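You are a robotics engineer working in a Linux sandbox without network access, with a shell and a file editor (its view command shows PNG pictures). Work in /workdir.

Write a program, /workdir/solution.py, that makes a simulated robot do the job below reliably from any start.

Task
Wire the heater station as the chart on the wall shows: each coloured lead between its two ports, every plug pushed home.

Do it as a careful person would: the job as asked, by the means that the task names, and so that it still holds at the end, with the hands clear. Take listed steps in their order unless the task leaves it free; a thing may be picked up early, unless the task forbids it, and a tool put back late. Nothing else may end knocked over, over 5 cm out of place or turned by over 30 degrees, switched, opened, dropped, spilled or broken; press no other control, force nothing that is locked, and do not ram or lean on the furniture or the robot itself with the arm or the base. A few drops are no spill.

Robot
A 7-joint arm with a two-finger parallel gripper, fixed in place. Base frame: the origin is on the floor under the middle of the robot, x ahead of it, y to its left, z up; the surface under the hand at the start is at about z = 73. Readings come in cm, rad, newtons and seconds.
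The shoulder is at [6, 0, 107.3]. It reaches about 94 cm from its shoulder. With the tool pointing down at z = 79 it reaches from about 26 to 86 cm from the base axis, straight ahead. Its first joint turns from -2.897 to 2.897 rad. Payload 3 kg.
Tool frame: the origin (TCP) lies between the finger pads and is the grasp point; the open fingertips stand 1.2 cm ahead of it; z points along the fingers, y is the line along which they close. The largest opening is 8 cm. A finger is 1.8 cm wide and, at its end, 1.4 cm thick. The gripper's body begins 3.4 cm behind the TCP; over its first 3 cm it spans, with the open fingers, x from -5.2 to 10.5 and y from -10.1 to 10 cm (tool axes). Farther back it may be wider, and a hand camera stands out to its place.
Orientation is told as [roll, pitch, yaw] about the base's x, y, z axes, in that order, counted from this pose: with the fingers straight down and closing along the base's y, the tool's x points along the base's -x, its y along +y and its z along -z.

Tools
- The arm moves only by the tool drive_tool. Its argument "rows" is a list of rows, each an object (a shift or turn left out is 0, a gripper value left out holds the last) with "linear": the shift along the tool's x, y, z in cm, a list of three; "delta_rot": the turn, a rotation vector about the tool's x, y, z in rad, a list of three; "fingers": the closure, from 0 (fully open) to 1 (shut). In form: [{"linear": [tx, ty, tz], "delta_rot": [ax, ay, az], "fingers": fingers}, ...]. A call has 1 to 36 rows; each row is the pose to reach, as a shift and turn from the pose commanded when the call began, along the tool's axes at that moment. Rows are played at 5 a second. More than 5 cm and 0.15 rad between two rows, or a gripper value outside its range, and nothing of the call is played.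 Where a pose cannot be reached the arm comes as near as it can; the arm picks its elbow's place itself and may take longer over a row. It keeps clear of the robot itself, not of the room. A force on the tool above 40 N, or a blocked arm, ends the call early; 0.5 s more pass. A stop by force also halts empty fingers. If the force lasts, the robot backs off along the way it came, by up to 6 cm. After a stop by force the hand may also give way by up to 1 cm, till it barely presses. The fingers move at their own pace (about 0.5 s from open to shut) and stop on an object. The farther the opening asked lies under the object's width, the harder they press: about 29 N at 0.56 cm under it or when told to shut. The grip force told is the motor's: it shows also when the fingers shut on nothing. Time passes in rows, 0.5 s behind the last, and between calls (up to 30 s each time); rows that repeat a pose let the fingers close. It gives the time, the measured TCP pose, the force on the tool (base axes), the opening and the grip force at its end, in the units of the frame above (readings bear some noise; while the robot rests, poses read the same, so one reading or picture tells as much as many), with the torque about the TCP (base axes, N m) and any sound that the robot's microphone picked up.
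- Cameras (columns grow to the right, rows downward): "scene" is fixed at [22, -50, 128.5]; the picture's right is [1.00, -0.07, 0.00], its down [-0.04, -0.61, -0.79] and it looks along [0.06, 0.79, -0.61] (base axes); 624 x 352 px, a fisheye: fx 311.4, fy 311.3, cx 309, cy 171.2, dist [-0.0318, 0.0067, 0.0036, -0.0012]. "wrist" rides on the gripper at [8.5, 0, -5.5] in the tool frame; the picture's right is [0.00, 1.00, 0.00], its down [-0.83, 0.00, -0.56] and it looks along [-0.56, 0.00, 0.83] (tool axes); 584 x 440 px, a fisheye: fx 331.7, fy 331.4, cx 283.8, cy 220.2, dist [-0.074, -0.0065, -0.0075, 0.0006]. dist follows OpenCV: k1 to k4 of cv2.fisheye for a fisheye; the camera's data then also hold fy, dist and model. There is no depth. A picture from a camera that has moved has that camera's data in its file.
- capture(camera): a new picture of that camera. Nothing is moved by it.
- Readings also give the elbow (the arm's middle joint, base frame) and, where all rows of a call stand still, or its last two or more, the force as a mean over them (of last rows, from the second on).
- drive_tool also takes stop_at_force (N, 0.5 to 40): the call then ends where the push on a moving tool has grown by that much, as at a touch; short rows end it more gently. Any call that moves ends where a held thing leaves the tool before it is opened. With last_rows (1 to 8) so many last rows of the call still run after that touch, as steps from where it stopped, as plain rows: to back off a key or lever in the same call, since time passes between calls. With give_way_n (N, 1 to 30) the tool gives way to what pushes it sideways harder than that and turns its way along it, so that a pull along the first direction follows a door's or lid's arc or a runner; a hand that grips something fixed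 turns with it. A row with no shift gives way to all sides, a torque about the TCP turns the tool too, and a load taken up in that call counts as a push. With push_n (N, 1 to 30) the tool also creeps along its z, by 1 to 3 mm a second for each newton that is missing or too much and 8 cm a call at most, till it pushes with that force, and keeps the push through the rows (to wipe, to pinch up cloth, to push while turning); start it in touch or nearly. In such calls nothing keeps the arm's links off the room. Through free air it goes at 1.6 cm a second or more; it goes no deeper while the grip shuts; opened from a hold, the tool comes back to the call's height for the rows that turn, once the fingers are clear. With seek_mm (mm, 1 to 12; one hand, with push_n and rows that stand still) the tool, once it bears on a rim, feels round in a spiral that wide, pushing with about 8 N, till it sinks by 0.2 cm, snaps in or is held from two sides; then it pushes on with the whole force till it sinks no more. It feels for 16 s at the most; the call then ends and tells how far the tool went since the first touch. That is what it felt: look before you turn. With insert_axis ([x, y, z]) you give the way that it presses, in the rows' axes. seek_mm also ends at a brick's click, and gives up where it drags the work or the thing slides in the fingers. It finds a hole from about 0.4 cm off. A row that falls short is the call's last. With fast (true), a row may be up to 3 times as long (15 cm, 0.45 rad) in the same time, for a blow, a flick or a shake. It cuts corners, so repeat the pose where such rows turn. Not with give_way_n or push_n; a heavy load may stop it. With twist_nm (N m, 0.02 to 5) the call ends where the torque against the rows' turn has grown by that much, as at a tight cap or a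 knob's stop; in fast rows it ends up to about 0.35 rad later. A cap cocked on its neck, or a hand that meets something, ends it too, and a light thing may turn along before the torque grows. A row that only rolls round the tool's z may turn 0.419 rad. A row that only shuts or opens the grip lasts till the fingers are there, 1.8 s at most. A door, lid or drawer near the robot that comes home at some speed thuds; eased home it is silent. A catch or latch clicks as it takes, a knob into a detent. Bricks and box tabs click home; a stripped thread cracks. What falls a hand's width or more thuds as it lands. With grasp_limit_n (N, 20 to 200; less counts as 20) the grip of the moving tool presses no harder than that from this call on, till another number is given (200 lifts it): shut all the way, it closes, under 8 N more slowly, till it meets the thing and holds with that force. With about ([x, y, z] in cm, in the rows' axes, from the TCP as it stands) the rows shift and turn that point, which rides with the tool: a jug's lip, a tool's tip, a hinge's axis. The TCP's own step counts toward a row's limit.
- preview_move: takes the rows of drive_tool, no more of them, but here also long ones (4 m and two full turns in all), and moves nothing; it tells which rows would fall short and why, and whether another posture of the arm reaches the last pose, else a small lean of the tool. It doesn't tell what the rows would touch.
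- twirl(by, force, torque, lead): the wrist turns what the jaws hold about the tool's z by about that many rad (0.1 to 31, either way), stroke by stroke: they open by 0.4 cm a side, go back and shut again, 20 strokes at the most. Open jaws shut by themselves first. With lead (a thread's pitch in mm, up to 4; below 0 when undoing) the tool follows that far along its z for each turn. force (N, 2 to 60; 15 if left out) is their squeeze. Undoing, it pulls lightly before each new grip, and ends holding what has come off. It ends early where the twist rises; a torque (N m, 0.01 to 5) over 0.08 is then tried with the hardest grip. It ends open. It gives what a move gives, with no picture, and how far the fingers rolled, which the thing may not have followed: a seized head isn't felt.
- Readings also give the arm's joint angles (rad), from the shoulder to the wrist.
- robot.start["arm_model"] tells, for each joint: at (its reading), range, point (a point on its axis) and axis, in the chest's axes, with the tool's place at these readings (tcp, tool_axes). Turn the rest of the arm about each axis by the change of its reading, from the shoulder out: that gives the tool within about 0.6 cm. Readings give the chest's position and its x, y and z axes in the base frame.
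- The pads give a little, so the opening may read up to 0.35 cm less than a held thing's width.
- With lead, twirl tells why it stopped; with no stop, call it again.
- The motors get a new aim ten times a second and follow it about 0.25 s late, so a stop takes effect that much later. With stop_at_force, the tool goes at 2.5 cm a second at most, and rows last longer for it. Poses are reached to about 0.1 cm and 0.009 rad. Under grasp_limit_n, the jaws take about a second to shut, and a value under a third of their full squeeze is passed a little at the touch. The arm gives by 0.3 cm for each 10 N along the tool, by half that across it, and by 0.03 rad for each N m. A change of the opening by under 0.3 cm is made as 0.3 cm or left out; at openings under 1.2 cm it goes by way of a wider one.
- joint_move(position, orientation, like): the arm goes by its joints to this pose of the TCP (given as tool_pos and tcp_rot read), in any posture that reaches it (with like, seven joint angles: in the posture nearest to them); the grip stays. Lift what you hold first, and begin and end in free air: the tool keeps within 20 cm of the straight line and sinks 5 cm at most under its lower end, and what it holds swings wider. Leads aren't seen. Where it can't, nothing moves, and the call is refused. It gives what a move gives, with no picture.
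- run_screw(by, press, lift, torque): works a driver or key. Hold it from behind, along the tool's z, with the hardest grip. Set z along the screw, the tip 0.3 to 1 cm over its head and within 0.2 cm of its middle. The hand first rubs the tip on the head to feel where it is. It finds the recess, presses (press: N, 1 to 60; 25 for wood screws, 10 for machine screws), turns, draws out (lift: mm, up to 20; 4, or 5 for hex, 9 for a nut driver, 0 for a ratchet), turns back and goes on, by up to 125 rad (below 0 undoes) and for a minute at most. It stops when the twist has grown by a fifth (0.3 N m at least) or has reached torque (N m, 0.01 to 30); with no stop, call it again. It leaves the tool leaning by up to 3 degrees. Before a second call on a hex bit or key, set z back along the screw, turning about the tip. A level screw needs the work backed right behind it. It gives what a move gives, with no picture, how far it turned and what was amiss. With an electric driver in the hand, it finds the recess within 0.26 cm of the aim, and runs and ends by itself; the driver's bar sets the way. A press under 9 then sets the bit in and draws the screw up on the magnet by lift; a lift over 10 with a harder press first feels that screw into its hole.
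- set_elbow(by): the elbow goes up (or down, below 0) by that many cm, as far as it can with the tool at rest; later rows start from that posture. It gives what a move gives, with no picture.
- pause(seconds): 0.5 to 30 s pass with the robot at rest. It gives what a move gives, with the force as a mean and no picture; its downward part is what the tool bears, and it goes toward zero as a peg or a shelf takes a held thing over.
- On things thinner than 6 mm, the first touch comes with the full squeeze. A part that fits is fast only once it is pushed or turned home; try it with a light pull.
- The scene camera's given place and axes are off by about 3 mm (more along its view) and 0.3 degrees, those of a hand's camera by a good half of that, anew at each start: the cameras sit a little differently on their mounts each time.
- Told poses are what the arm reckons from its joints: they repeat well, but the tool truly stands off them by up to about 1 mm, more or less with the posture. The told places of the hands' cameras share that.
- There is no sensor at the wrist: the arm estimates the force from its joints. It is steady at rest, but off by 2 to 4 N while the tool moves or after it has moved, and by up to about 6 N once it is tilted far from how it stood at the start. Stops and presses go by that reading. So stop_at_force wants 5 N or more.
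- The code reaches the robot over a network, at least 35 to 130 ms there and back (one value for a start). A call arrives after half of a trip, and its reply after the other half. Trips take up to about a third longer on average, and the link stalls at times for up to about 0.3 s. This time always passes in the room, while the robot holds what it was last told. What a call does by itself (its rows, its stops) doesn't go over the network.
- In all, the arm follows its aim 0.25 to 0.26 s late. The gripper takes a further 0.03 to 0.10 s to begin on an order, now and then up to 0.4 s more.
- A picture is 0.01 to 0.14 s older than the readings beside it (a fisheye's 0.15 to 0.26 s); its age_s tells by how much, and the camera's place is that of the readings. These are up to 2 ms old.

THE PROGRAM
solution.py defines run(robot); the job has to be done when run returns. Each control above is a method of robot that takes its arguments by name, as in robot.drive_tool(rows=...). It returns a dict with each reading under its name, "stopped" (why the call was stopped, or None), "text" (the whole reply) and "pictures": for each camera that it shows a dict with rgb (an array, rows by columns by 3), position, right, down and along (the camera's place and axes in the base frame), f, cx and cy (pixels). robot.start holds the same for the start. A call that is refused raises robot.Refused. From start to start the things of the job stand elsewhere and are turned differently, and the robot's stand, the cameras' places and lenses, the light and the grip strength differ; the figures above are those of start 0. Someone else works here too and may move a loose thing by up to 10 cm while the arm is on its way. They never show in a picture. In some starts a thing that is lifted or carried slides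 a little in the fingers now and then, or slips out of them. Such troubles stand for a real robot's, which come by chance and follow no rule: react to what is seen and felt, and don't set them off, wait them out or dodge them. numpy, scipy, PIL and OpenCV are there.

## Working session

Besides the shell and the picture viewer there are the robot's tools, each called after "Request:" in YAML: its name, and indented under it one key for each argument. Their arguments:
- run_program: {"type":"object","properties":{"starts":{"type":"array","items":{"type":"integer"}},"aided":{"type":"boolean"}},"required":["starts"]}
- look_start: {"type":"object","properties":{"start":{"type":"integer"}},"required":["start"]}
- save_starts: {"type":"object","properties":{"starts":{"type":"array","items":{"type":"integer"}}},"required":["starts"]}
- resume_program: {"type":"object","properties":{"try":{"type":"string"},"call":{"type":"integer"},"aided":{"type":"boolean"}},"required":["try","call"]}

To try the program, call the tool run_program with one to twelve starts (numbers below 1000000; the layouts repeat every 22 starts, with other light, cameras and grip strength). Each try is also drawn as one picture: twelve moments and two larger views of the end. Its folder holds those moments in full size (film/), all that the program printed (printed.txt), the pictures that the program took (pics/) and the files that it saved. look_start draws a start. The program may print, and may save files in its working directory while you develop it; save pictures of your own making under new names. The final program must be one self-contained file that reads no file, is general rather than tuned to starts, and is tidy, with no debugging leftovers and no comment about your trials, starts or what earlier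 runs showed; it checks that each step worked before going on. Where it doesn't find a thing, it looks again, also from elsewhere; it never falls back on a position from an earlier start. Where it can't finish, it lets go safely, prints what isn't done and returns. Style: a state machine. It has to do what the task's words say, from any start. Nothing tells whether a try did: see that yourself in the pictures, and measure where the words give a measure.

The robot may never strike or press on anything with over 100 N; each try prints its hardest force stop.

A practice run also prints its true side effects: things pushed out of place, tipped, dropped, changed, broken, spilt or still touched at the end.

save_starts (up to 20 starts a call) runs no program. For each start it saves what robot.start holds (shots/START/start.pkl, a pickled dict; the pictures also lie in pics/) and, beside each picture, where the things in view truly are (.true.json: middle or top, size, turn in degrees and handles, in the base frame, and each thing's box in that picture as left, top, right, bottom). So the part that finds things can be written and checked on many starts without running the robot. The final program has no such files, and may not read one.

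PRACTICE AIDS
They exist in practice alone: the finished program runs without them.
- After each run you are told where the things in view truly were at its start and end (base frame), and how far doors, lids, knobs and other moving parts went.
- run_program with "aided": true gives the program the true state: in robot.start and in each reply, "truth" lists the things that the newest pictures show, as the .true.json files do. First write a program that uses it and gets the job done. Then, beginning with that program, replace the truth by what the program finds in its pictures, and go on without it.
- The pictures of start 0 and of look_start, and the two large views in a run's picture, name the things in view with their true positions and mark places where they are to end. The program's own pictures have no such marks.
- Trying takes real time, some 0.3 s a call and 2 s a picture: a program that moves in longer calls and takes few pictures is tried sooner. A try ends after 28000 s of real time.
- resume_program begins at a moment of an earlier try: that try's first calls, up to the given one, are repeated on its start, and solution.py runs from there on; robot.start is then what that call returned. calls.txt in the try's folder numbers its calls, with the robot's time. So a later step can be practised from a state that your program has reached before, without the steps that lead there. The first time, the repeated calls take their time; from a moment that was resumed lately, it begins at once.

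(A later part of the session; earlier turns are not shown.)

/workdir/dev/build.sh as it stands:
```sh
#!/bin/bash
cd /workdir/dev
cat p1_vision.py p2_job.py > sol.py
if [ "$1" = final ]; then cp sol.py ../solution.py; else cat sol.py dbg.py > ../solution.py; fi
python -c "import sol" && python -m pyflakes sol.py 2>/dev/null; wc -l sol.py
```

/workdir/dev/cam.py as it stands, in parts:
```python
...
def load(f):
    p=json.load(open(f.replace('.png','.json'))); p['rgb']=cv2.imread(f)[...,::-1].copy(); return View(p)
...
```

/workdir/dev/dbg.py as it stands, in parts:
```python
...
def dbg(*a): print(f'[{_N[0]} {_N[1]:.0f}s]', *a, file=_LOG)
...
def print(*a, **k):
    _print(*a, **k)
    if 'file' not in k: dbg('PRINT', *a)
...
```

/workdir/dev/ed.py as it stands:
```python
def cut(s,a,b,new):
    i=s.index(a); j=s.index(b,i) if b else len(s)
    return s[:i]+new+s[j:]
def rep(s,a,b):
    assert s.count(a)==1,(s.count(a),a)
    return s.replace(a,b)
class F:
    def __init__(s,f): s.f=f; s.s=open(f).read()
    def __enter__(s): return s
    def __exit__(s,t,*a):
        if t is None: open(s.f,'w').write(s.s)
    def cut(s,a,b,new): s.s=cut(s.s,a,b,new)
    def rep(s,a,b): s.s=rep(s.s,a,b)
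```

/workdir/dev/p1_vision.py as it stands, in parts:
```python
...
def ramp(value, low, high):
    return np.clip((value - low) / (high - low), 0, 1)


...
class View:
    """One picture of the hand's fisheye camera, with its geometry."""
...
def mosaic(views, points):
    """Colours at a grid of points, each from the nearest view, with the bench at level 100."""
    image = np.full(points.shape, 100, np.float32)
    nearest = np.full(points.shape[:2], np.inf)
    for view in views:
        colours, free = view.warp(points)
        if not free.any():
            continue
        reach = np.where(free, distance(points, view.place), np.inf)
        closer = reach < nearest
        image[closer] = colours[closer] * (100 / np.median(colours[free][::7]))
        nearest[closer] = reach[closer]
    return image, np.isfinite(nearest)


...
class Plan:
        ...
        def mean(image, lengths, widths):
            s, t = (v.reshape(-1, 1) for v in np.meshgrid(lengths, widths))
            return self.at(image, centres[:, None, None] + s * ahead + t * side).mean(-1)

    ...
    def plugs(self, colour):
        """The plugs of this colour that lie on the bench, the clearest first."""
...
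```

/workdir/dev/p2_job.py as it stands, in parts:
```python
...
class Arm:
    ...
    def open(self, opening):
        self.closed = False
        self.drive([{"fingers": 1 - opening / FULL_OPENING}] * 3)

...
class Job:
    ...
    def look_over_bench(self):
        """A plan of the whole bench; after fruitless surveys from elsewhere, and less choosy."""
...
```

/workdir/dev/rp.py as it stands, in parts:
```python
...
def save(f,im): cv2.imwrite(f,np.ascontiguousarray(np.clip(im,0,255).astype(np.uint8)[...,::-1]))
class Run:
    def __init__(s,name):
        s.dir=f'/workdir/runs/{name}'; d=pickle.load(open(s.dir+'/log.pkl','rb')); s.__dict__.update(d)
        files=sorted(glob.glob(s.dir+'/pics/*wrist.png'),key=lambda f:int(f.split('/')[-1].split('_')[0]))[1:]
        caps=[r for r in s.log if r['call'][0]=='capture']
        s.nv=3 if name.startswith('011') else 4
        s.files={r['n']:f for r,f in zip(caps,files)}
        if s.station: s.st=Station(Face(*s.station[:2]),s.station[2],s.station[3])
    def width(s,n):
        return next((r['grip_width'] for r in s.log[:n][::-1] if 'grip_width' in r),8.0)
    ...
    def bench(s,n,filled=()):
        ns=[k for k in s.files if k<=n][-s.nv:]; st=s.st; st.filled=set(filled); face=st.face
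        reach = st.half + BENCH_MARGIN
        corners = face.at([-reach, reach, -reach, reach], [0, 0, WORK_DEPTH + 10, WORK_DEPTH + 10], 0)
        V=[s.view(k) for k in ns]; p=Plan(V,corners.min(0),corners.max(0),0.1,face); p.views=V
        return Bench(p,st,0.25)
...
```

```bash
cd /workdir/dev && python - <<'E'
import re
s=open('rp.py').read()
s=s.replace("s.files={r['n']:f for r,f in zip(caps,files)}","s.files={r['n']:f for r,f in zip(caps,files[-len(caps):])}")
s=s.replace("split('_')[0]))[1:]","split('_')[0]))")
open('rp.py','w').write(s)
E
python - <<'E'
from rp import *
ims=[]
for name in ('020_start164','021_start164'):
    r=Run(name); b=r.bench(15,filled=[6,7,8]); p=b.plan
    im,_=mosaic(p.views,p.points); w=np.repeat(p.layers['white'][...,None]*255,3,-1)
    ims+= [im[::-1,::-1][150:480,300:1250]*1.4,w[::-1,::-1][150:480,300:1250]]
    print([(q.centre,q.score) for q in b.plugs['white']])
    lv=im.mean(-1)
    for c in ((54.1,-42.3),(53,9)):
        i,j=((np.array(c)-p.low)/p.cell).astype(int); print(np.percentile(lv[i-5:i+5,j-10:j+10],[25,50,75]),np.median(lv[i-30:i+30,j-30:j+30]))
save('a.png',np.vstack(ims))
E
```

```text
[(array([ 54.09, -42.42,  73.7 ]), np.float32(1.5190471)), (array([53.17,  9.48, 73.7 ]), np.float32(1.2862496))]
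[170.19 170.7  171.11] 110.35682
[135.02 155.78 156.31] 105.53877
[]
[151.98 152.47 152.74] 110.05703
[130.66 138.96 139.3 ] 105.09012
```

View /workdir/dev/a.png

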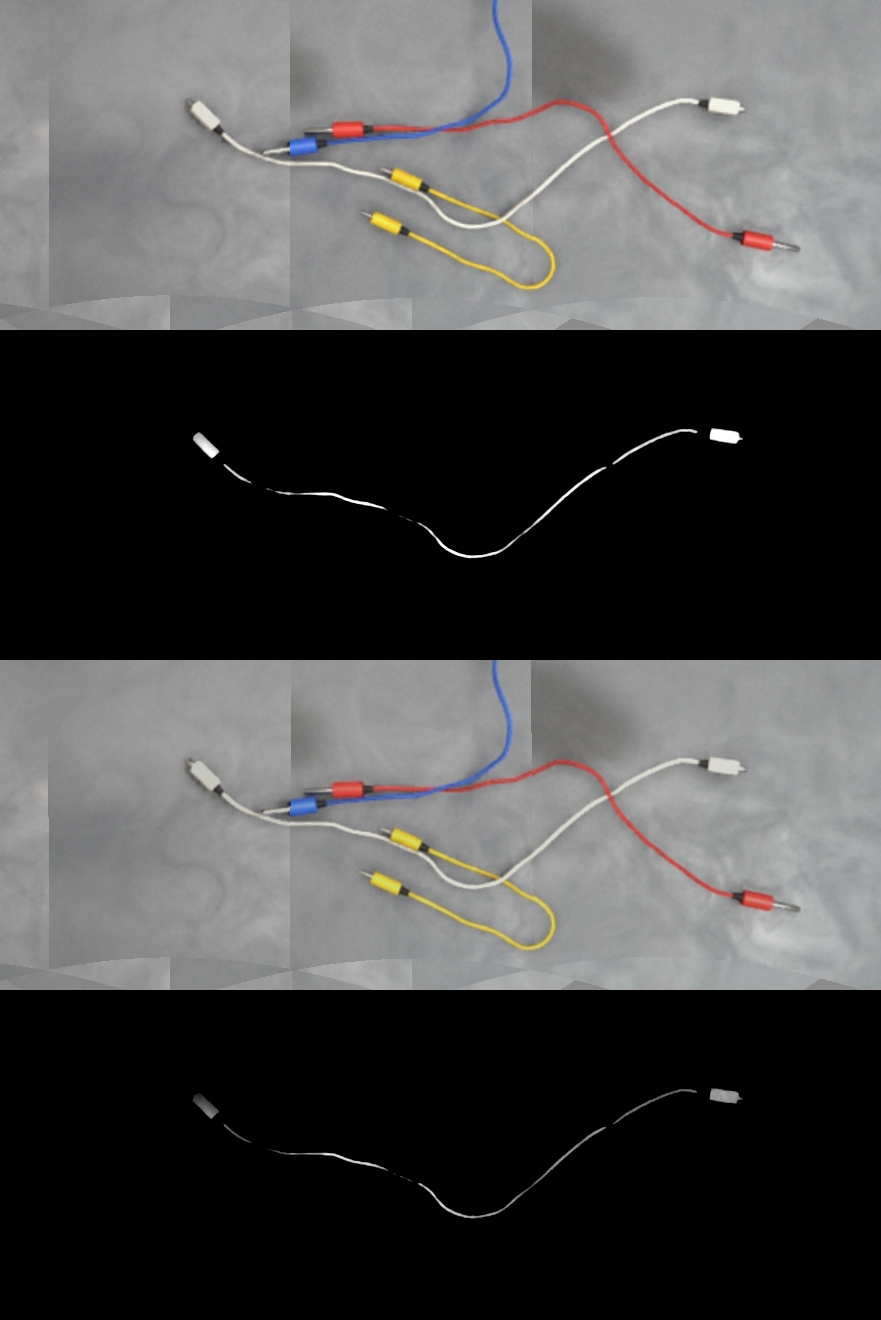

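```bash
cd /workdir/dev && cat > t17.py <<'E'
from rp import *
import re,sys
for d in sorted(sum((glob.glob(f'/workdir/runs/{p}*') for p in sys.argv[1:]),[])):
    r=Run(d.split('/')[-1]); L=[];sc=[]
    for l in open(d+'/dbg.txt'):
        g=re.match(r'\[(\d+) .*look_over_bench.*white:(.*)',l)
        if g:
            sc+= [float(x) for x in re.findall(r's(\d\.\d)',g[2])] or [0]
            for n in [k for k in r.files if k<=int(g[1])][-4:]:
                a=cv2.imread(r.files[n])[100:300,150:430]; L.append(np.median(a.reshape(-1,3),axis=0))
    L=np.array(L); print(d[-12:],r.balance,np.percentile(L.mean(1),[0,50,90,100]),'scores',np.percentile(sc,[0,10,50]))
E
python t17.py 014 018 020 021
```

```text
/014_start11 [0.97 1.   1.03] [ 91.   108.17 121.33 126.67] scores [1.5 1.6 1.6]
/014_start12 [0.95 1.   1.05] [ 90.33 104.   112.3  118.67] scores [1.6 1.6 1.6]
/014_start15 [0.95 1.   1.05] [102.67 128.67 142.8  154.  ] scores [0.   1.45 1.5 ]
/014_start16 [1.02 1.   0.98] [ 87.67 105.83 113.23 124.33] scores [1.4 1.6 1.6]
/014_start18 [0.96 0.99 1.05] [ 71.33  91.33 101.43 112.  ] scores [1.6 1.6 1.6]
/014_start19 [1.02 0.99 1.  ] [ 85.   101.33 113.4  119.  ] scores [0.   1.56 1.6 ]
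s/014_start2 [0.96 0.99 1.05] [104.   131.83 141.83 150.  ] scores [1.3 1.6 1.6]
/014_start20 [0.94 0.98 1.08] [ 98.33 125.83 138.03 147.33] scores [1.6 1.6 1.6]
s/014_start3 [0.98 0.99 1.03] [102.33 127.33 139.5  143.67] scores [1.6 1.6 1.6]
s/014_start6 [0.98 1.   1.02] [105.33 130.17 140.47 150.  ] scores [1.4 1.5 1.6]
s/014_start8 [0.95 0.97 1.08] [ 84.33 107.17 117.67 135.67] scores [1.6 1.6 1.6]
s/014_start9 [0.97 0.99 1.03] [ 90.   114.83 128.   136.  ] scores [1.6 1.6 1.6]
018_start122 [0.95 1.   1.05] [ 94.   114.83 127.7  132.  ] scores [1.6 1.6 1.6]
018_start143 [0.97 1.   1.03] [108.67 136.17 146.17 156.67] scores [1.1 1.3 1.6]
018_start164 [0.99 0.99 1.03] [125.33 154.33 168.87 177.33] scores [1.1 1.3 1.5]
018_start185 [1.   0.99 1.01] [ 91.   111.83 120.63 126.67] scores [1.6 1.6 1.6]
018_start206 [0.95 0.99 1.07] [ 92.67 113.67 126.   132.33] scores [1.6 1.6 1.6]
018_start227 [0.94 0.98 1.08] [ 91.67 116.   129.37 136.33] scores [1.5 1.6 1.6]
018_start248 [0.97 1.   1.03] [ 74.    96.83 104.33 111.33] scores [1.5 1.6 1.6]
018_start269 [0.95 1.   1.05] [ 90.   116.33 124.33 128.33] scores [1.5 1.6 1.6]
018_start290 [1. 1. 1.] [105.   123.17 134.23 149.33] scores [1.4 1.4 1.5]
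018_start311 [0.97 0.98 1.06] [ 88.33 112.17 128.03 134.  ] scores [1.5 1.6 1.6]
/018_start37 [1.03 0.99 0.98] [ 87.33 114.   123.67 133.67] scores [1.3 1.5 1.5]
/018_start41 [0.97 1.   1.03] [ 83.   102.17 111.17 118.67] scores [1.6 1.6 1.6]
020_start164 [0.99 0.99 1.03] [135.67 157.67 165.43 165.67] scores [1.3  1.36 1.55]
021_start164 [0.99 0.99 1.03] [148.33 176.33 185.67 188.5 ] scores [0.  0.  1.2]
```

```bash
cd /workdir/dev && cat > e24.py <<'E'
from ed import *
with F('p1_vision.py') as f:
    f.rep('''    """Colours at a grid of points, each from the nearest view, with the bench at level 100."""''',
    '''    """Colours at a grid of points, each from the nearest view, with the bench at level 100.

    What the camera clips to white counts as brighter than it reads.
    """''')
    f.rep('''        closer = reach < nearest
''','''        closer = reach < nearest
        colours *= 1 + 0.2 * ramp(colours.mean(-1, keepdims=True), 225, 250)
''')
E
python e24.py && ./build.sh && cat > t18.py <<'E'
from rp import *
import rp
def gained(r,g):
    def view(n):
        f=r.files[n]; j=json.load(open(f[:-4]+'.json')); j['rgb']=np.clip(np.array(Image.open(f).convert('RGB'))*g,0,255)
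        return View(j,r.shift,r.balance,r.width(n))
    r.view=view
ims=[]
for name,n,g in (('021_start164',15,1.0),('021_start164',15,1.08),('021_start164',119,1.0),('018_start143',None,1.25),('014_start15',None,1.3)):
    r=Run(name); gained(r,g)
    if n is None: n=int(next(l for l in open(r.dir+'/dbg.txt') if 'look_over' in l)[1:].split()[0])
    b=r.bench(n); p=b.plan
    im,_=mosaic(p.views,p.points); w=np.repeat(p.layers['white'][...,None]*255,3,-1)
    ims+= [cv2.resize(np.hstack([im[::-1,::-1][:530,:1250]*1.3,w[::-1,::-1][:530,:1250]]),None,fx=.55,fy=.55,interpolation=cv2.INTER_AREA)]
    print({c:[round(float(q.score),1) for q in ps] for c,ps in b.plugs.items()})
save('a.png',np.vstack(ims))
E
python t18.py
```

```text
1638 sol.py
{'red': [1.6, 1.6], 'blue': [1.5], 'yellow': [1.6, 1.6], 'green': [], 'white': [1.6, 1.6]}
{'red': [1.6, 1.6], 'blue': [1.5], 'yellow': [1.6, 1.6], 'green': [], 'white': [1.6, 1.4]}
{'red': [1.6, 1.6], 'blue': [1.6], 'yellow': [1.6, 1.6], 'green': [], 'white': [1.6, 1.6]}
{'red': [1.6, 1.5], 'blue': [1.6, 1.6], 'yellow': [1.6, 1.5], 'green': [1.6, 1.6], 'white': [1.6, 1.6]}
{'red': [1.5, 1.3], 'blue': [1.5, 1.3], 'yellow': [1.6, 1.6], 'green': [1.6, 1.6], 'white': [1.6, 1.5]}
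```

View /workdir/dev/a.png

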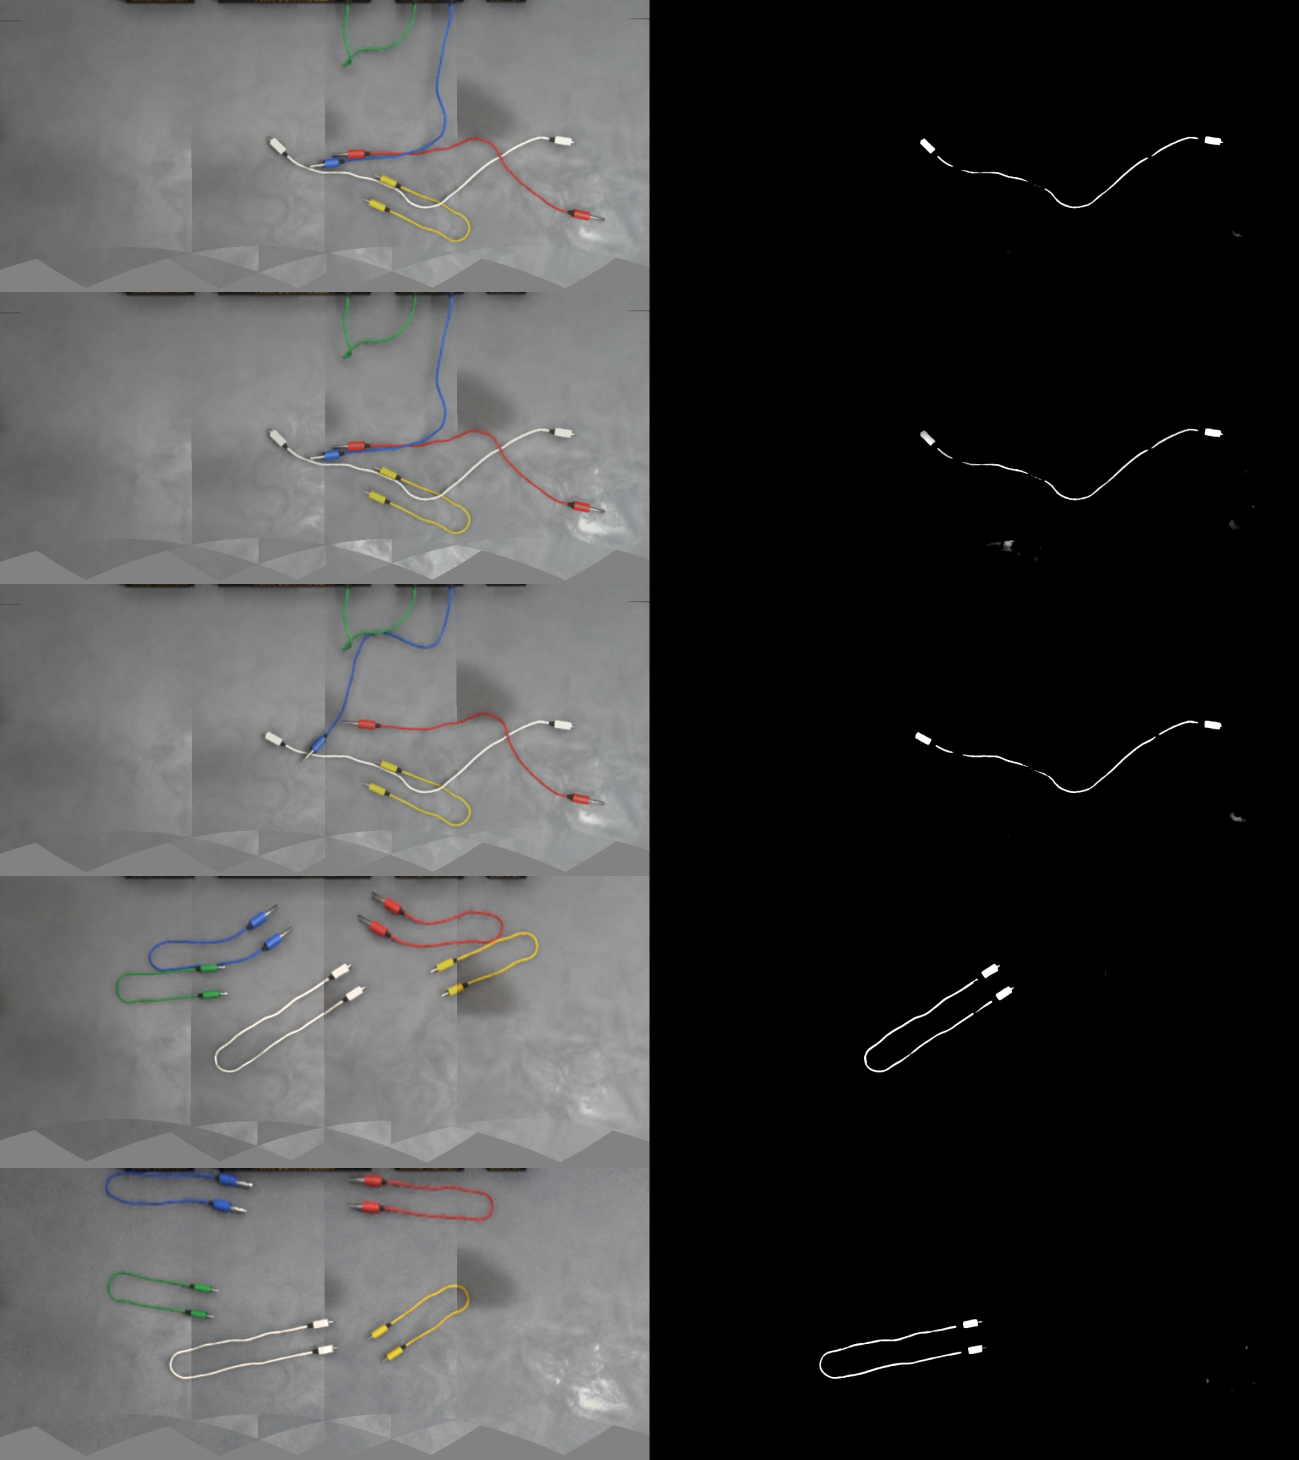

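Request:
run_program:
  starts: [440,463,486,519,542,566,589,612,636,659,670,697]

```text
start 440: the program ran to its end; ended at 1307 s after 754 calls; force stops 0; side effects: none; picture: runs/022_start440/film.png
truly, at the start (base frame, cm): red lead middle [76.4, -14.3, 73.3]; red plug middle [73.3, -0.9, 73.8], turned -3.0 degrees; red plug middle [78.1, -0.5, 73.8], turned -155.0 degrees; yellow lead middle [61.3, -36.3, 73.3]; yellow plug middle [59.1, -26.0, 73.6], turned -64.0 degrees; yellow plug middle [63.9, -26.1, 73.6], turned -154.0 degrees; blue lead middle [71.2, 23.2, 73.3]; blue plug middle [74.0, 9.7, 73.8], turned -127.0 degrees; blue plug middle [78.4, 11.5, 73.8], turned 17.0 degrees; green lead middle [63.4, 45.3, 73.3]; green plug middle [67.8, 35.7, 73.6], turned -100.0 degrees; green plug middle [71.6, 38.7, 73.6], turned -107.0 degrees; white lead middle [48.9, 0.4, 73.3]; white plug middle [54.1, -14.5, 73.7], turned -134.0 degrees; white plug middle [58.3, -12.3, 73.7], turned 20.0 degrees
truly, at the end (base frame, cm): red lead middle [67.4, 21.3, 75.7]; red plug middle [79.3, 33.9, 77.2], turned 89.0 degrees; red plug middle [79.3, 11.6, 77.2], turned -90.0 degrees; yellow lead middle [68.8, 22.5, 75.1]; yellow plug middle [78.5, 27.9, 77.2], turned 95.0 degrees; yellow plug middle [78.5, 16.8, 77.2], turned -94.0 degrees; blue lead middle [70.5, -10.4, 76.2]; blue plug middle [79.3, -21.1, 77.2], turned -90.0 degrees; blue plug middle [79.3, 1.2, 77.2], turned -80.0 degrees; green lead middle [68.8, -8.4, 75.6]; green plug middle [78.5, -15.1, 77.2], turned 89.0 degrees; green plug middle [78.5, -4.0, 77.2], turned -86.0 degrees; white lead middle [68.2, -12.8, 74.4]; white plug middle [78.3, 6.4, 77.2], turned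 -86.0 degrees; white plug middle [78.3, -32.1, 77.2], turned 88.0 degrees
truly, parts that move: brown mailer left inner wall turns from 90 (shut) to 0 (open) degrees: 0 at the start, 0 to 0 on the way, 0 at the end
The chart shows, from left to right: red, yellow, yellow, red, white, blue, green, green, blue, white
All leads are wired as the chart shows.

start 463: the program ran to its end; ended at 1617 s after 893 calls; force stops 0; side effects: none; picture: runs/022_start463/film.png
truly, at the start (base frame, cm): red lead middle [67.0, -27.2, 73.3]; red plug middle [72.4, -14.4, 73.8], turned -42.0 degrees; red plug middle [76.4, -17.0, 73.8], turned -67.0 degrees; yellow lead middle [48.4, -37.0, 73.3]; yellow plug middle [52.6, -27.2, 73.6], turned -99.0 degrees; yellow plug middle [56.4, -30.1, 73.6], turned 171.0 degrees; blue lead middle [64.8, 6.8, 73.4]; blue plug middle [65.3, -7.0, 73.8], turned 8.0 degrees; blue plug middle [70.0, -6.0, 73.8], turned -165.0 degrees; green lead middle [66.7, 22.8, 73.3]; green plug middle [65.1, 12.2, 73.7], turned 81.0 degrees; green plug middle [69.6, 12.7, 73.6], turned -166.0 degrees; white lead middle [58.7, 10.6, 73.4]; white plug middle [49.5, -2.6, 73.7], turned 154.0 degrees; white plug middle [53.9, -4.1, 73.7], turned 155.0 degrees
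truly, at the end (base frame, cm): red lead middle [70.2, 20.6, 75.7]; red plug middle [79.3, 28.9, 77.2], turned 90.0 degrees; red plug middle [79.3, 6.6, 77.2], turned -90.0 degrees; yellow lead middle [68.8, 17.0, 75.0]; yellow plug middle [78.5, 22.9, 77.2], turned 94.0 degrees; yellow plug middle [78.5, 11.8, 77.2], turned 93.0 degrees; blue lead middle [67.5, -14.7, 74.5]; blue plug middle [79.3, -26.1, 77.2], turned -87.0 degrees; blue plug middle [79.3, -3.8, 77.2], turned 91.0 degrees; green lead middle [75.5, -12.8, 75.5]; green plug middle [78.5, -9.0, 77.2], turned -89.0 degrees; green plug middle [78.5, -20.1, 77.2], turned -88.0 degrees; white lead middle [67.9, -17.5, 74.7]; white plug middle [78.3, -37.1, 77.2], turned 90.0 degrees; white plug middle [78.3, 1.4, 77.2], turned -89.0 degrees
truly, parts that move: brown mailer left inner wall turns from 90 (shut) to 0 (open) degrees: 0 at the start, 0 to 0 on the way, 0 at the end
The chart shows, from left to right: red, yellow, yellow, red, white, blue, green, green, blue, white
All leads are wired as the chart shows.

start 486: the program ran to its end; ended at 1397 s after 803 calls; force stops 0; side effects: none; picture: runs/022_start486/film.png
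truly, at the start (base frame, cm): red lead middle [77.2, -31.0, 73.3]; red plug middle [71.9, -19.9, 73.8], turned 32.0 degrees; red plug middle [75.7, -17.1, 73.8], turned -63.0 degrees; yellow lead middle [59.0, -50.6, 73.3]; yellow plug middle [63.0, -40.8, 73.6], turned -97.0 degrees; yellow plug middle [66.9, -43.5, 73.6], turned 172.0 degrees; blue lead middle [74.6, 11.5, 73.4]; blue plug middle [67.9, -0.3, 73.8], turned -38.0 degrees; blue plug middle [72.3, -2.1, 73.8], turned -33.0 degrees; green lead middle [68.1, 19.6, 73.3]; green plug middle [65.0, 9.5, 73.6], turned -127.0 degrees; green plug middle [69.8, 9.2, 73.6], turned -83.0 degrees; white lead middle [52.6, -0.4, 73.3]; white plug middle [53.4, -16.2, 73.7], turned -150.0 degrees; white plug middle [58.1, -15.2, 73.7], turned 4.0 degrees
truly, at the end (base frame, cm): red lead middle [69.2, 11.8, 74.9]; red plug middle [79.3, 23.9, 77.2], turned 90.0 degrees; red plug middle [79.3, 1.6, 77.2], turned 89.0 degrees; yellow lead middle [75.1, 14.3, 74.9]; yellow plug middle [78.5, 6.8, 77.2], turned -90.0 degrees; yellow plug middle [78.5, 17.9, 77.2], turned -91.0 degrees; blue lead middle [68.7, -17.9, 75.0]; blue plug middle [79.3, -8.8, 77.2], turned 90.0 degrees; blue plug middle [79.3, -31.1, 77.2], turned 89.0 degrees; green lead middle [68.8, -19.6, 75.0]; green plug middle [78.5, -25.1, 77.2], turned -92.0 degrees; green plug middle [78.5, -14.0, 77.2], turned -9.0 degrees; white lead middle [66.8, -23.0, 74.5]; white plug middle [78.3, -42.1, 77.2], turned -90.0 degrees; white plug middle [78.3, -3.6, 77.2], turned 88.0 degrees
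truly, parts that move: brown mailer left inner wall turns from 90 (shut) to 0 (open) degrees: 0 at the start, 0 to 0 on the way, 0 at the end; brown mailer left wall top turns from 90 (shut) to 0 (open) degrees: 0 at the start, 0 to 0 on the way, 0 at the end; brown mailer left outer wall turns from 90 (shut) to 0 (open) degrees: 0 at the start, 0 to 0 on the way, 0 at the end; brown mailer left back ear turns from 90 (shut) to 0 (open) degrees: 0 at the start, 0 to 0 on the way, 0 at the end; brown mailer left front ear turns from 90 (shut) to 0 (open) degrees: -0 at the start, -0 to -0 on the way, -0 at the end
The chart shows, from left to right: red, yellow, yellow, red, white, blue, green, green, blue, white
All leads are wired as the chart shows.

start 519: the program ran to its end; ended at 1312 s after 761 calls; force stops 0; side effects: none; picture: runs/022_start519/film.png
truly, at the start (base frame, cm): red lead middle [69.7, -31.7, 73.3]; red plug middle [65.1, -18.7, 73.8], turned 0.0 degrees; red plug middle [69.8, -17.9, 73.8], turned -25.0 degrees; yellow lead middle [53.8, -40.3, 73.3]; yellow plug middle [54.1, -29.7, 73.6], turned -77.0 degrees; yellow plug middle [58.8, -30.9, 73.6], turned -168.0 degrees; blue lead middle [61.7, 9.9, 73.3]; blue plug middle [67.1, -2.7, 73.8], turned -103.0 degrees; blue plug middle [71.1, -0.1, 73.8], turned 3.0 degrees; green lead middle [45.3, 20.0, 73.3]; green plug middle [48.3, 9.8, 73.6], turned -92.0 degrees; green plug middle [52.5, 12.2, 73.6], turned -23.0 degrees; white lead middle [55.7, -0.4, 73.3]; white plug middle [55.3, -16.5, 73.7], turned -147.0 degrees; white plug middle [59.7, -14.7, 73.7], turned 18.0 degrees
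truly, at the end (base frame, cm): red lead middle [67.5, 13.3, 75.2]; red plug middle [79.3, 1.6, 77.2], turned 95.0 degrees; red plug middle [79.3, 23.9, 77.2], turned -90.0 degrees; yellow lead middle [68.8, 12.2, 75.2]; yellow plug middle [78.5, 17.9, 77.2], turned 81.0 degrees; yellow plug middle [78.5, 6.8, 77.2], turned 93.0 degrees; blue lead middle [69.8, -19.0, 75.1]; blue plug middle [79.3, -31.1, 77.2], turned -90.0 degrees; blue plug middle [79.3, -8.8, 77.2], turned -95.0 degrees; green lead middle [68.8, -19.5, 75.0]; green plug middle [78.5, -25.1, 77.2], turned -81.0 degrees; green plug middle [78.5, -14.0, 77.2], turned -78.0 degrees; white lead middle [66.9, -22.3, 74.3]; white plug middle [78.3, -3.6, 77.2], turned 90.0 degrees; white plug middle [78.3, -42.1, 77.2], turned -89.0 degrees
truly, parts that move: brown mailer left inner wall turns from 90 (shut) to 0 (open) degrees: 0 at the start, 0 to 0 on the way, 0 at the end; brown mailer left wall top turns from 90 (shut) to 0 (open) degrees: 0 at the start, 0 to 0 on the way, 0 at the end
The chart shows, from left to right: red, yellow, yellow, red, white, blue, green, green, blue, white
All leads are wired as the chart shows.

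start 542: the program ran to its end; ended at 1372 s after 786 calls; force stops 0; side effects: none; picture: runs/022_start542/film.png
truly, at the start (base frame, cm): red lead middle [63.3, -34.0, 73.3]; red plug middle [68.1, -21.1, 73.8], turned -39.0 degrees; red plug middle [72.2, -23.5, 73.8], turned -64.0 degrees; yellow lead middle [52.7, -45.4, 73.3]; yellow plug middle [55.2, -35.1, 73.6], turned -90.0 degrees; yellow plug middle [59.5, -37.2, 73.6], turned -179.0 degrees; blue lead middle [63.8, 15.3, 73.3]; blue plug middle [66.2, 1.8, 73.8], turned -130.0 degrees; blue plug middle [70.7, 3.4, 73.8], turned 3.0 degrees; green lead middle [72.0, 33.5, 73.3]; green plug middle [67.6, 23.9, 73.6], turned -150.0 degrees; green plug middle [72.3, 22.9, 73.6], turned -157.0 degrees; white lead middle [51.7, 1.1, 73.3]; white plug middle [52.1, -14.7, 73.7], turned -152.0 degrees; white plug middle [56.8, -13.9, 73.7], turned 2.0 degrees
truly, at the end (base frame, cm): red lead middle [67.3, 7.6, 74.6]; red plug middle [79.3, 18.9, 77.2], turned -133.0 degrees; red plug middle [79.3, -3.4, 77.2], turned -93.0 degrees; yellow lead middle [68.8, 7.2, 75.2]; yellow plug middle [78.5, 12.9, 77.2], turned -87.0 degrees; yellow plug middle [78.5, 1.8, 77.2], turned 96.0 degrees; blue lead middle [69.3, -24.5, 75.8]; blue plug middle [79.3, -13.8, 77.2], turned 89.0 degrees; blue plug middle [79.3, -36.1, 77.2], turned -89.0 degrees; green lead middle [70.2, -23.6, 75.3]; green plug middle [78.5, -19.0, 77.2], turned 93.0 degrees; green plug middle [78.5, -30.1, 77.2], turned -88.0 degrees; white lead middle [68.0, -28.0, 74.4]; white plug middle [78.3, -8.6, 77.2], turned 91.0 degrees; white plug middle [78.3, -47.1, 77.2], turned -91.0 degrees
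truly, parts that move: brown mailer left inner wall turns from 90 (shut) to 0 (open) degrees: 0 at the start, 0 to 0 on the way, 0 at the end; brown mailer left wall top turns from 90 (shut) to 0 (open) degrees: 0 at the start, 0 to 0 on the way, 0 at the end; brown mailer left front ear turns from 90 (shut) to 0 (open) degrees: -0 at the start, -0 to -0 on the way, -0 at the end; brown mailer left outer wall turns from 90 (shut) to 0 (open) degrees: 0 at the start, 0 to 0 on the way, 0 at the end
The chart shows, from left to right: red, yellow, yellow, red, white, blue, green, green, blue, white
The green plug did not enter its port.
All leads are wired as the chart shows.

start 566: the program ran to its end; ended at 1810 s after 992 calls; force stops 0; side effects: none; picture: runs/022_start566/film.png
truly, at the start (base frame, cm): red lead middle [62.7, -31.6, 73.3]; red plug middle [65.3, -18.1, 73.8], turned -23.0 degrees; red plug middle [69.7, -19.8, 73.8], turned -88.0 degrees; yellow lead middle [52.8, -36.2, 73.3]; yellow plug middle [47.4, -27.2, 73.6], turned -57.0 degrees; yellow plug middle [52.0, -25.7, 73.6], turned -123.0 degrees; blue lead middle [62.4, 9.2, 73.3]; blue plug middle [68.4, -3.2, 73.8], turned -113.0 degrees; blue plug middle [72.2, -0.4, 73.8], turned 18.0 degrees; green lead middle [55.4, 25.9, 73.3]; green plug middle [50.1, 16.8, 73.6], turned -140.0 degrees; green plug middle [54.7, 15.4, 73.6], turned -152.0 degrees; white lead middle [54.9, -13.8, 73.3]; white plug middle [58.8, -29.2, 73.7], turned -114.0 degrees; white plug middle [63.4, -27.1, 73.8], turned 128.0 degrees
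truly, at the end (base frame, cm): red lead middle [70.0, 15.5, 75.5]; red plug middle [79.3, 1.6, 77.2], turned -92.0 degrees; red plug middle [79.3, 23.9, 77.2], turned -91.0 degrees; yellow lead middle [69.4, 12.3, 75.5]; yellow plug middle [78.5, 6.8, 77.2], turned 142.0 degrees; yellow plug middle [78.5, 17.9, 77.2], turned -90.0 degrees; blue lead middle [75.1, -16.6, 77.1]; blue plug middle [79.3, -31.1, 77.2], turned -89.0 degrees; blue plug middle [79.3, -8.8, 77.2], turned -90.0 degrees; green lead middle [68.8, -19.6, 75.0]; green plug middle [78.5, -25.1, 77.2], turned -86.0 degrees; white lead middle [67.4, -23.0, 74.8]; white plug middle [78.3, -42.1, 77.2], turned 89.0 degrees; white plug middle [78.3, -3.6, 77.2], turned -90.0 degrees
truly, parts that move: brown mailer left inner wall turns from 90 (shut) to 0 (open) degrees: 0 at the start, 0 to 0 on the way, 0 at the end
The chart shows, from left to right: red, yellow, yellow, red, white, blue, green, green, blue, white
All leads are wired as the chart shows.

start 589: the program ran to its end; ended at 1288 s after 743 calls; force stops 0; side effects: none; picture: runs/022_start589/film.png
truly, at the start (base frame, cm): red lead middle [69.6, -29.3, 73.3]; red plug middle [68.4, -15.6, 73.8], turned -14.0 degrees; red plug middle [73.1, -16.0, 73.8], turned -39.0 degrees; yellow lead middle [60.5, -47.5, 73.3]; yellow plug middle [54.5, -38.8, 73.6], turned -41.0 degrees; yellow plug middle [58.9, -37.0, 73.6], turned -131.0 degrees; blue lead middle [64.4, 14.7, 73.4]; blue plug middle [67.3, 1.2, 73.8], turned 21.0 degrees; blue plug middle [71.7, 3.0, 73.8], turned 22.0 degrees; green lead middle [61.0, 24.6, 73.3]; green plug middle [54.6, 16.2, 73.6], turned -134.0 degrees; green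 plug middle [59.0, 14.2, 73.6], turned -151.0 degrees; white lead middle [54.3, -7.9, 73.3]; white plug middle [56.5, -23.6, 73.7], turned -145.0 degrees; white plug middle [61.0, -22.2, 73.7], turned 9.0 degrees
truly, at the end (base frame, cm): red lead middle [71.7, 8.2, 75.3]; red plug middle [79.3, -3.4, 77.2], turned 91.0 degrees; red plug middle [79.3, 18.9, 77.2], turned 90.0 degrees; yellow lead middle [75.2, 9.3, 74.8]; yellow plug middle [78.5, 1.8, 77.2], turned 92.0 degrees; yellow plug middle [78.5, 12.9, 77.2], turned -91.0 degrees; blue lead middle [67.3, -25.1, 74.7]; blue plug middle [79.3, -36.1, 77.2], turned -90.0 degrees; blue plug middle [79.3, -13.8, 77.2], turned -89.0 degrees; green lead middle [68.7, -24.6, 75.3]; green plug middle [78.5, -19.0, 77.2], turned 94.0 degrees; green plug middle [78.5, -30.1, 77.2], turned 95.0 degrees; white lead middle [67.7, -28.1, 74.8]; white plug middle [78.3, -8.6, 77.2], turned 93.0 degrees; white plug middle [78.3, -47.1, 77.2], turned -89.0 degrees
truly, parts that move: brown mailer left inner wall turns from 90 (shut) to 0 (open) degrees: 0 at the start, 0 to 0 on the way, 0 at the end
The chart shows, from left to right: red, yellow, yellow, red, white, blue, green, green, blue, white
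All leads are wired as the chart shows.

start 612: the program ran to its end; ended at 1416 s after 805 calls; force stops 0; side effects: none; picture: runs/022_start612/film.png
truly, at the start (base frame, cm): red lead middle [67.7, -33.8, 73.3]; red plug middle [69.7, -19.8, 73.8], turned -32.0 degrees; red plug middle [73.9, -22.1, 73.8], turned -83.0 degrees; yellow lead middle [57.1, -48.8, 73.3]; yellow plug middle [58.5, -38.3, 73.6], turned -91.0 degrees; yellow plug middle [63.0, -40.0, 73.6], turned 176.0 degrees; blue lead middle [76.4, 12.3, 73.3]; blue plug middle [71.5, -0.1, 73.8], turned 176.0 degrees; blue plug middle [76.0, -1.7, 73.8], turned -24.0 degrees; green lead middle [64.5, 29.6, 73.3]; green plug middle [57.4, 21.7, 73.6], turned -166.0 degrees; green plug middle [61.6, 19.4, 73.6], turned -174.0 degrees; white lead middle [58.8, -2.8, 73.3]; white plug middle [59.8, -18.6, 73.7], turned -149.0 degrees; white plug middle [64.5, -17.6, 73.7], turned 5.0 degrees
truly, at the end (base frame, cm): red lead middle [67.4, 8.3, 75.0]; red plug middle [79.3, -3.4, 77.2], turned -91.0 degrees; red plug middle [79.3, 18.9, 77.2], turned -90.0 degrees; yellow lead middle [68.8, 7.2, 75.2]; yellow plug middle [78.5, 12.9, 77.2], turned 91.0 degrees; yellow plug middle [78.5, 1.8, 77.2], turned -99.0 degrees; blue lead middle [71.4, -24.4, 75.5]; blue plug middle [79.3, -13.8, 77.2], turned 89.0 degrees; blue plug middle [79.3, -36.1, 77.2], turned 92.0 degrees; green lead middle [68.9, -24.4, 74.9]; green plug middle [78.5, -30.1, 77.2], turned -89.0 degrees; green plug middle [78.5, -19.0, 77.2], turned -89.0 degrees; white lead middle [67.9, -27.9, 74.7]; white plug middle [78.3, -8.6, 77.3], turned -117.0 degrees; white plug middle [78.3,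 -47.1, 77.2], turned 88.0 degrees
truly, parts that move: brown mailer left inner wall turns from 90 (shut) to 0 (open) degrees: 0 at the start, 0 to 0 on the way, 0 at the end
The chart shows, from left to right: red, yellow, yellow, red, white, blue, green, green, blue, white
All leads are wired as the chart shows.

start 636: the program ran to its end; ended at 1749 s after 924 calls; force stops 0; side effects: none; picture: runs/022_start636/film.png
truly, at the start (base frame, cm): red lead middle [77.3, -17.3, 73.3]; red plug middle [72.9, -5.3, 73.8], turned 22.0 degrees; red plug middle [77.2, -3.2, 73.8], turned -114.0 degrees; yellow lead middle [61.5, -36.4, 73.3]; yellow plug middle [56.5, -27.1, 73.6], turned -47.0 degrees; yellow plug middle [61.1, -25.8, 73.6], turned -137.0 degrees; blue lead middle [74.9, 22.8, 73.3]; blue plug middle [71.9, 9.7, 73.8], turned -175.0 degrees; blue plug middle [76.6, 9.0, 73.8], turned -13.0 degrees; green lead middle [65.4, 31.3, 73.3]; green plug middle [57.3, 24.5, 73.6], turned -174.0 degrees; green plug middle [61.2, 21.6, 73.6], turned 178.0 degrees; white lead middle [55.1, 8.9, 73.3]; white plug middle [55.5, -6.9, 73.7], turned -152.0 degrees; white plug middle [60.2, -6.1, 73.7], turned 2.0 degrees
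truly, at the end (base frame, cm): red lead middle [67.9, 21.8, 74.7]; red plug middle [79.3, 11.6, 77.2], turned -90.0 degrees; red plug middle [79.3, 33.9, 77.2], turned -90.0 degrees; yellow lead middle [68.8, 22.2, 75.1]; yellow plug middle [78.5, 27.9, 77.2], turned 91.0 degrees; yellow plug middle [78.5, 16.8, 77.2], turned -91.0 degrees; blue lead middle [68.2, -10.3, 76.5]; blue plug middle [79.3, 1.2, 77.2], turned -91.0 degrees; blue plug middle [79.3, -21.1, 77.2], turned -90.0 degrees; green lead middle [68.8, -9.7, 74.9]; green plug middle [78.5, -15.1, 77.2], turned -87.0 degrees; green plug middle [78.5, -4.0, 77.2], turned -89.0 degrees; white lead middle [66.8, -12.9, 74.5]; white plug middle [78.3, -32.1, 77.2], turned 84.0 degrees; white plug middle [78.3, 6.4, 77.2], turned 65.0 degrees
truly, parts that move: brown mailer left inner wall turns from 90 (shut) to 0 (open) degrees: 0 at the start, 0 to 0 on the way, 0 at the end
The chart shows, from left to right: red, yellow, yellow, red, white, blue, green, green, blue, white
The blue lead is not as it was seen from above.
All leads are wired as the chart shows.

start 659: the program ran to its end; ended at 1540 s after 911 calls; force stops 1, the hardest at 40 N; side effects: none; picture: runs/022_start659/film.png
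truly, at the start (base frame, cm): red lead middle [64.6, -29.1, 73.3]; red plug middle [65.7, -15.3, 73.8], turned -24.0 degrees; red plug middle [70.3, -16.5, 73.8], turned -48.0 degrees; yellow lead middle [48.1, -41.8, 73.3]; yellow plug middle [46.0, -31.5, 73.6], turned -64.0 degrees; yellow plug middle [50.8, -31.6, 73.6], turned -154.0 degrees; blue lead middle [69.6, 14.3, 73.4]; blue plug middle [73.6, 0.7, 73.8], turned -158.0 degrees; blue plug middle [77.6, 3.6, 73.8], turned -153.0 degrees; green lead middle [61.6, 20.9, 73.4]; green plug middle [53.8, 13.6, 73.6], turned -33.0 degrees; green plug middle [58.0, 11.1, 73.6], turned -34.0 degrees; white lead middle [51.3, -2.1, 73.3]; white plug middle [50.2, -17.9, 73.7], turned -137.0 degrees; white plug middle [55.0, -17.5, 73.7], turned -9.0 degrees
truly, at the end (base frame, cm): red lead middle [67.5, 8.3, 75.2]; red plug middle [79.3, -3.4, 77.2], turned -90.0 degrees; red plug middle [79.3, 18.9, 77.2], turned -91.0 degrees; yellow lead middle [74.7, 9.0, 75.3]; yellow plug middle [78.5, 1.8, 77.2], turned -92.0 degrees; yellow plug middle [78.5, 12.9, 77.2], turned 86.0 degrees; blue lead middle [67.7, -24.6, 75.2]; blue plug middle [79.3, -36.1, 77.2], turned -90.0 degrees; blue plug middle [79.3, -13.8, 77.2], turned -90.0 degrees; green lead middle [68.8, -24.5, 74.9]; green plug middle [78.5, -30.1, 77.2], turned 82.0 degrees; green plug middle [78.5, -19.0, 77.2], turned -87.0 degrees; white lead middle [67.5, -27.8, 74.5]; white plug middle [78.3, -8.6, 77.2], turned -83.0 degrees; white plug middle [78.3, -47.1, 77.1], turned -82.0 degrees
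truly, parts that move: brown mailer left inner wall turns from 90 (shut) to 0 (open) degrees: 0 at the start, 0 to 0 on the way, 0 at the end
The chart shows, from left to right: red, yellow, yellow, red, white, blue, green, green, blue, white
All leads are wired as the chart shows.

start 670: the program ran to its end; ended at 1670 s after 916 calls; force stops 0; side effects: none; picture: runs/022_start670/film.png
truly, at the start (base frame, cm): red lead middle [74.6, -13.7, 73.3]; red plug middle [68.0, -1.8, 73.8], turned 19.0 degrees; red plug middle [72.4, 0.1, 73.8], turned -15.0 degrees; yellow lead middle [40.5, -18.8, 73.3]; yellow plug middle [42.7, -8.4, 73.6], turned -87.0 degrees; yellow plug middle [47.0, -10.4, 73.6], turned -177.0 degrees; blue lead middle [74.7, 24.7, 73.3]; blue plug middle [66.9, 13.6, 73.8], turned 163.0 degrees; blue plug middle [71.0, 11.2, 73.8], turned -35.0 degrees; green lead middle [55.8, 41.0, 73.3]; green plug middle [56.2, 30.4, 73.6], turned -123.0 degrees; green plug middle [60.9, 31.7, 73.6], turned -130.0 degrees; white lead middle [63.9, 3.5, 73.3]; white plug middle [59.8, -10.0, 73.7], turned 157.0 degrees; white plug middle [63.8, -12.6, 73.7], turned -38.0 degrees
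truly, at the end (base frame, cm): red lead middle [72.6, 24.1, 75.6]; red plug middle [79.3, 33.9, 77.2], turned 90.0 degrees; red plug middle [79.3, 11.6, 77.2], turned 90.0 degrees; yellow lead middle [75.2, 24.1, 75.4]; yellow plug middle [78.5, 16.8, 77.2], turned -112.0 degrees; yellow plug middle [78.5, 27.9, 77.2], turned 90.0 degrees; blue lead middle [70.8, -10.0, 74.7]; blue plug middle [79.3, 1.2, 77.2], turned -90.0 degrees; blue plug middle [79.3, -21.1, 77.2], turned 89.0 degrees; green lead middle [75.2, -7.9, 75.1]; green plug middle [78.5, -4.0, 77.2], turned -82.0 degrees; green plug middle [78.5, -15.1, 77.2], turned -89.0 degrees; white lead middle [67.0, -13.9, 74.5]; white plug middle [78.3, -32.1, 77.2], turned -90.0 degrees; white plug middle [78.3, 6.4, 77.2], turned -89.0 degrees
truly, parts that move: brown mailer left inner wall turns from 90 (shut) to 0 (open) degrees: 0 at the start, 0 to 0 on the way, 0 at the end
The chart shows, from left to right: red, yellow, yellow, red, white, blue, green, green, blue, white
The yellow plug sits badly in the fingers.
All leads are wired as the chart shows.

start 697: the program ran to its end; ended at 1493 s after 872 calls; force stops 0; side effects: none; picture: runs/022_start697/film.png
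truly, at the start (base frame, cm): red lead middle [74.0, -20.3, 73.3]; red plug middle [72.8, -6.5, 73.8], turned -14.0 degrees; red plug middle [77.6, -6.9, 73.8], turned -39.0 degrees; yellow lead middle [53.9, -18.7, 73.3]; yellow plug middle [46.1, -11.5, 73.6], turned -28.0 degrees; yellow plug middle [50.1, -8.8, 73.6], turned -118.0 degrees; blue lead middle [76.7, 31.4, 73.3]; blue plug middle [72.8, 18.5, 73.8], turned -179.0 degrees; blue plug middle [77.4, 17.4, 73.8], turned -18.0 degrees; green lead middle [57.7, 33.4, 73.3]; green plug middle [53.4, 23.7, 73.6], turned -149.0 degrees; green plug middle [58.1, 22.8, 73.6], turned -156.0 degrees; white lead middle [46.3, 16.7, 73.3]; white plug middle [46.9, 0.9, 73.7], turned -151.0 degrees; white plug middle [51.6, 1.8, 73.7], turned 3.0 degrees
truly, at the end (base frame, cm): red lead middle [69.5, 23.6, 76.5]; red plug middle [79.3, 33.9, 77.2], turned 91.0 degrees; red plug middle [79.3, 11.6, 77.2], turned 82.0 degrees; yellow lead middle [75.3, 24.1, 75.4]; yellow plug middle [78.5, 16.8, 77.2], turned 93.0 degrees; yellow plug middle [78.5, 27.9, 77.2], turned 90.0 degrees; blue lead middle [72.6, -10.2, 75.5]; blue plug middle [79.3, 1.2, 77.2], turned -88.0 degrees; blue plug middle [79.3, -21.1, 77.2], turned 89.0 degrees; green lead middle [68.8, -9.8, 75.0]; green plug middle [78.5, -15.1, 77.2], turned -89.0 degrees; green plug middle [78.5, -4.0, 77.2], turned -65.0 degrees; white lead middle [66.8, -12.9, 74.5]; white plug middle [78.3, -32.1, 77.2], turned -79.0 degrees; white plug middle [78.3, 6.4, 77.2], turned 49.0 degrees
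truly, parts that move: brown mailer left inner wall turns from 90 (shut) to 0 (open) degrees: 0 at the start, 0 to 0 on the way, 0 at the end
The chart shows, from left to right: red, yellow, yellow, red, white, blue, green, green, blue, white
All leads are wired as the chart shows.
```

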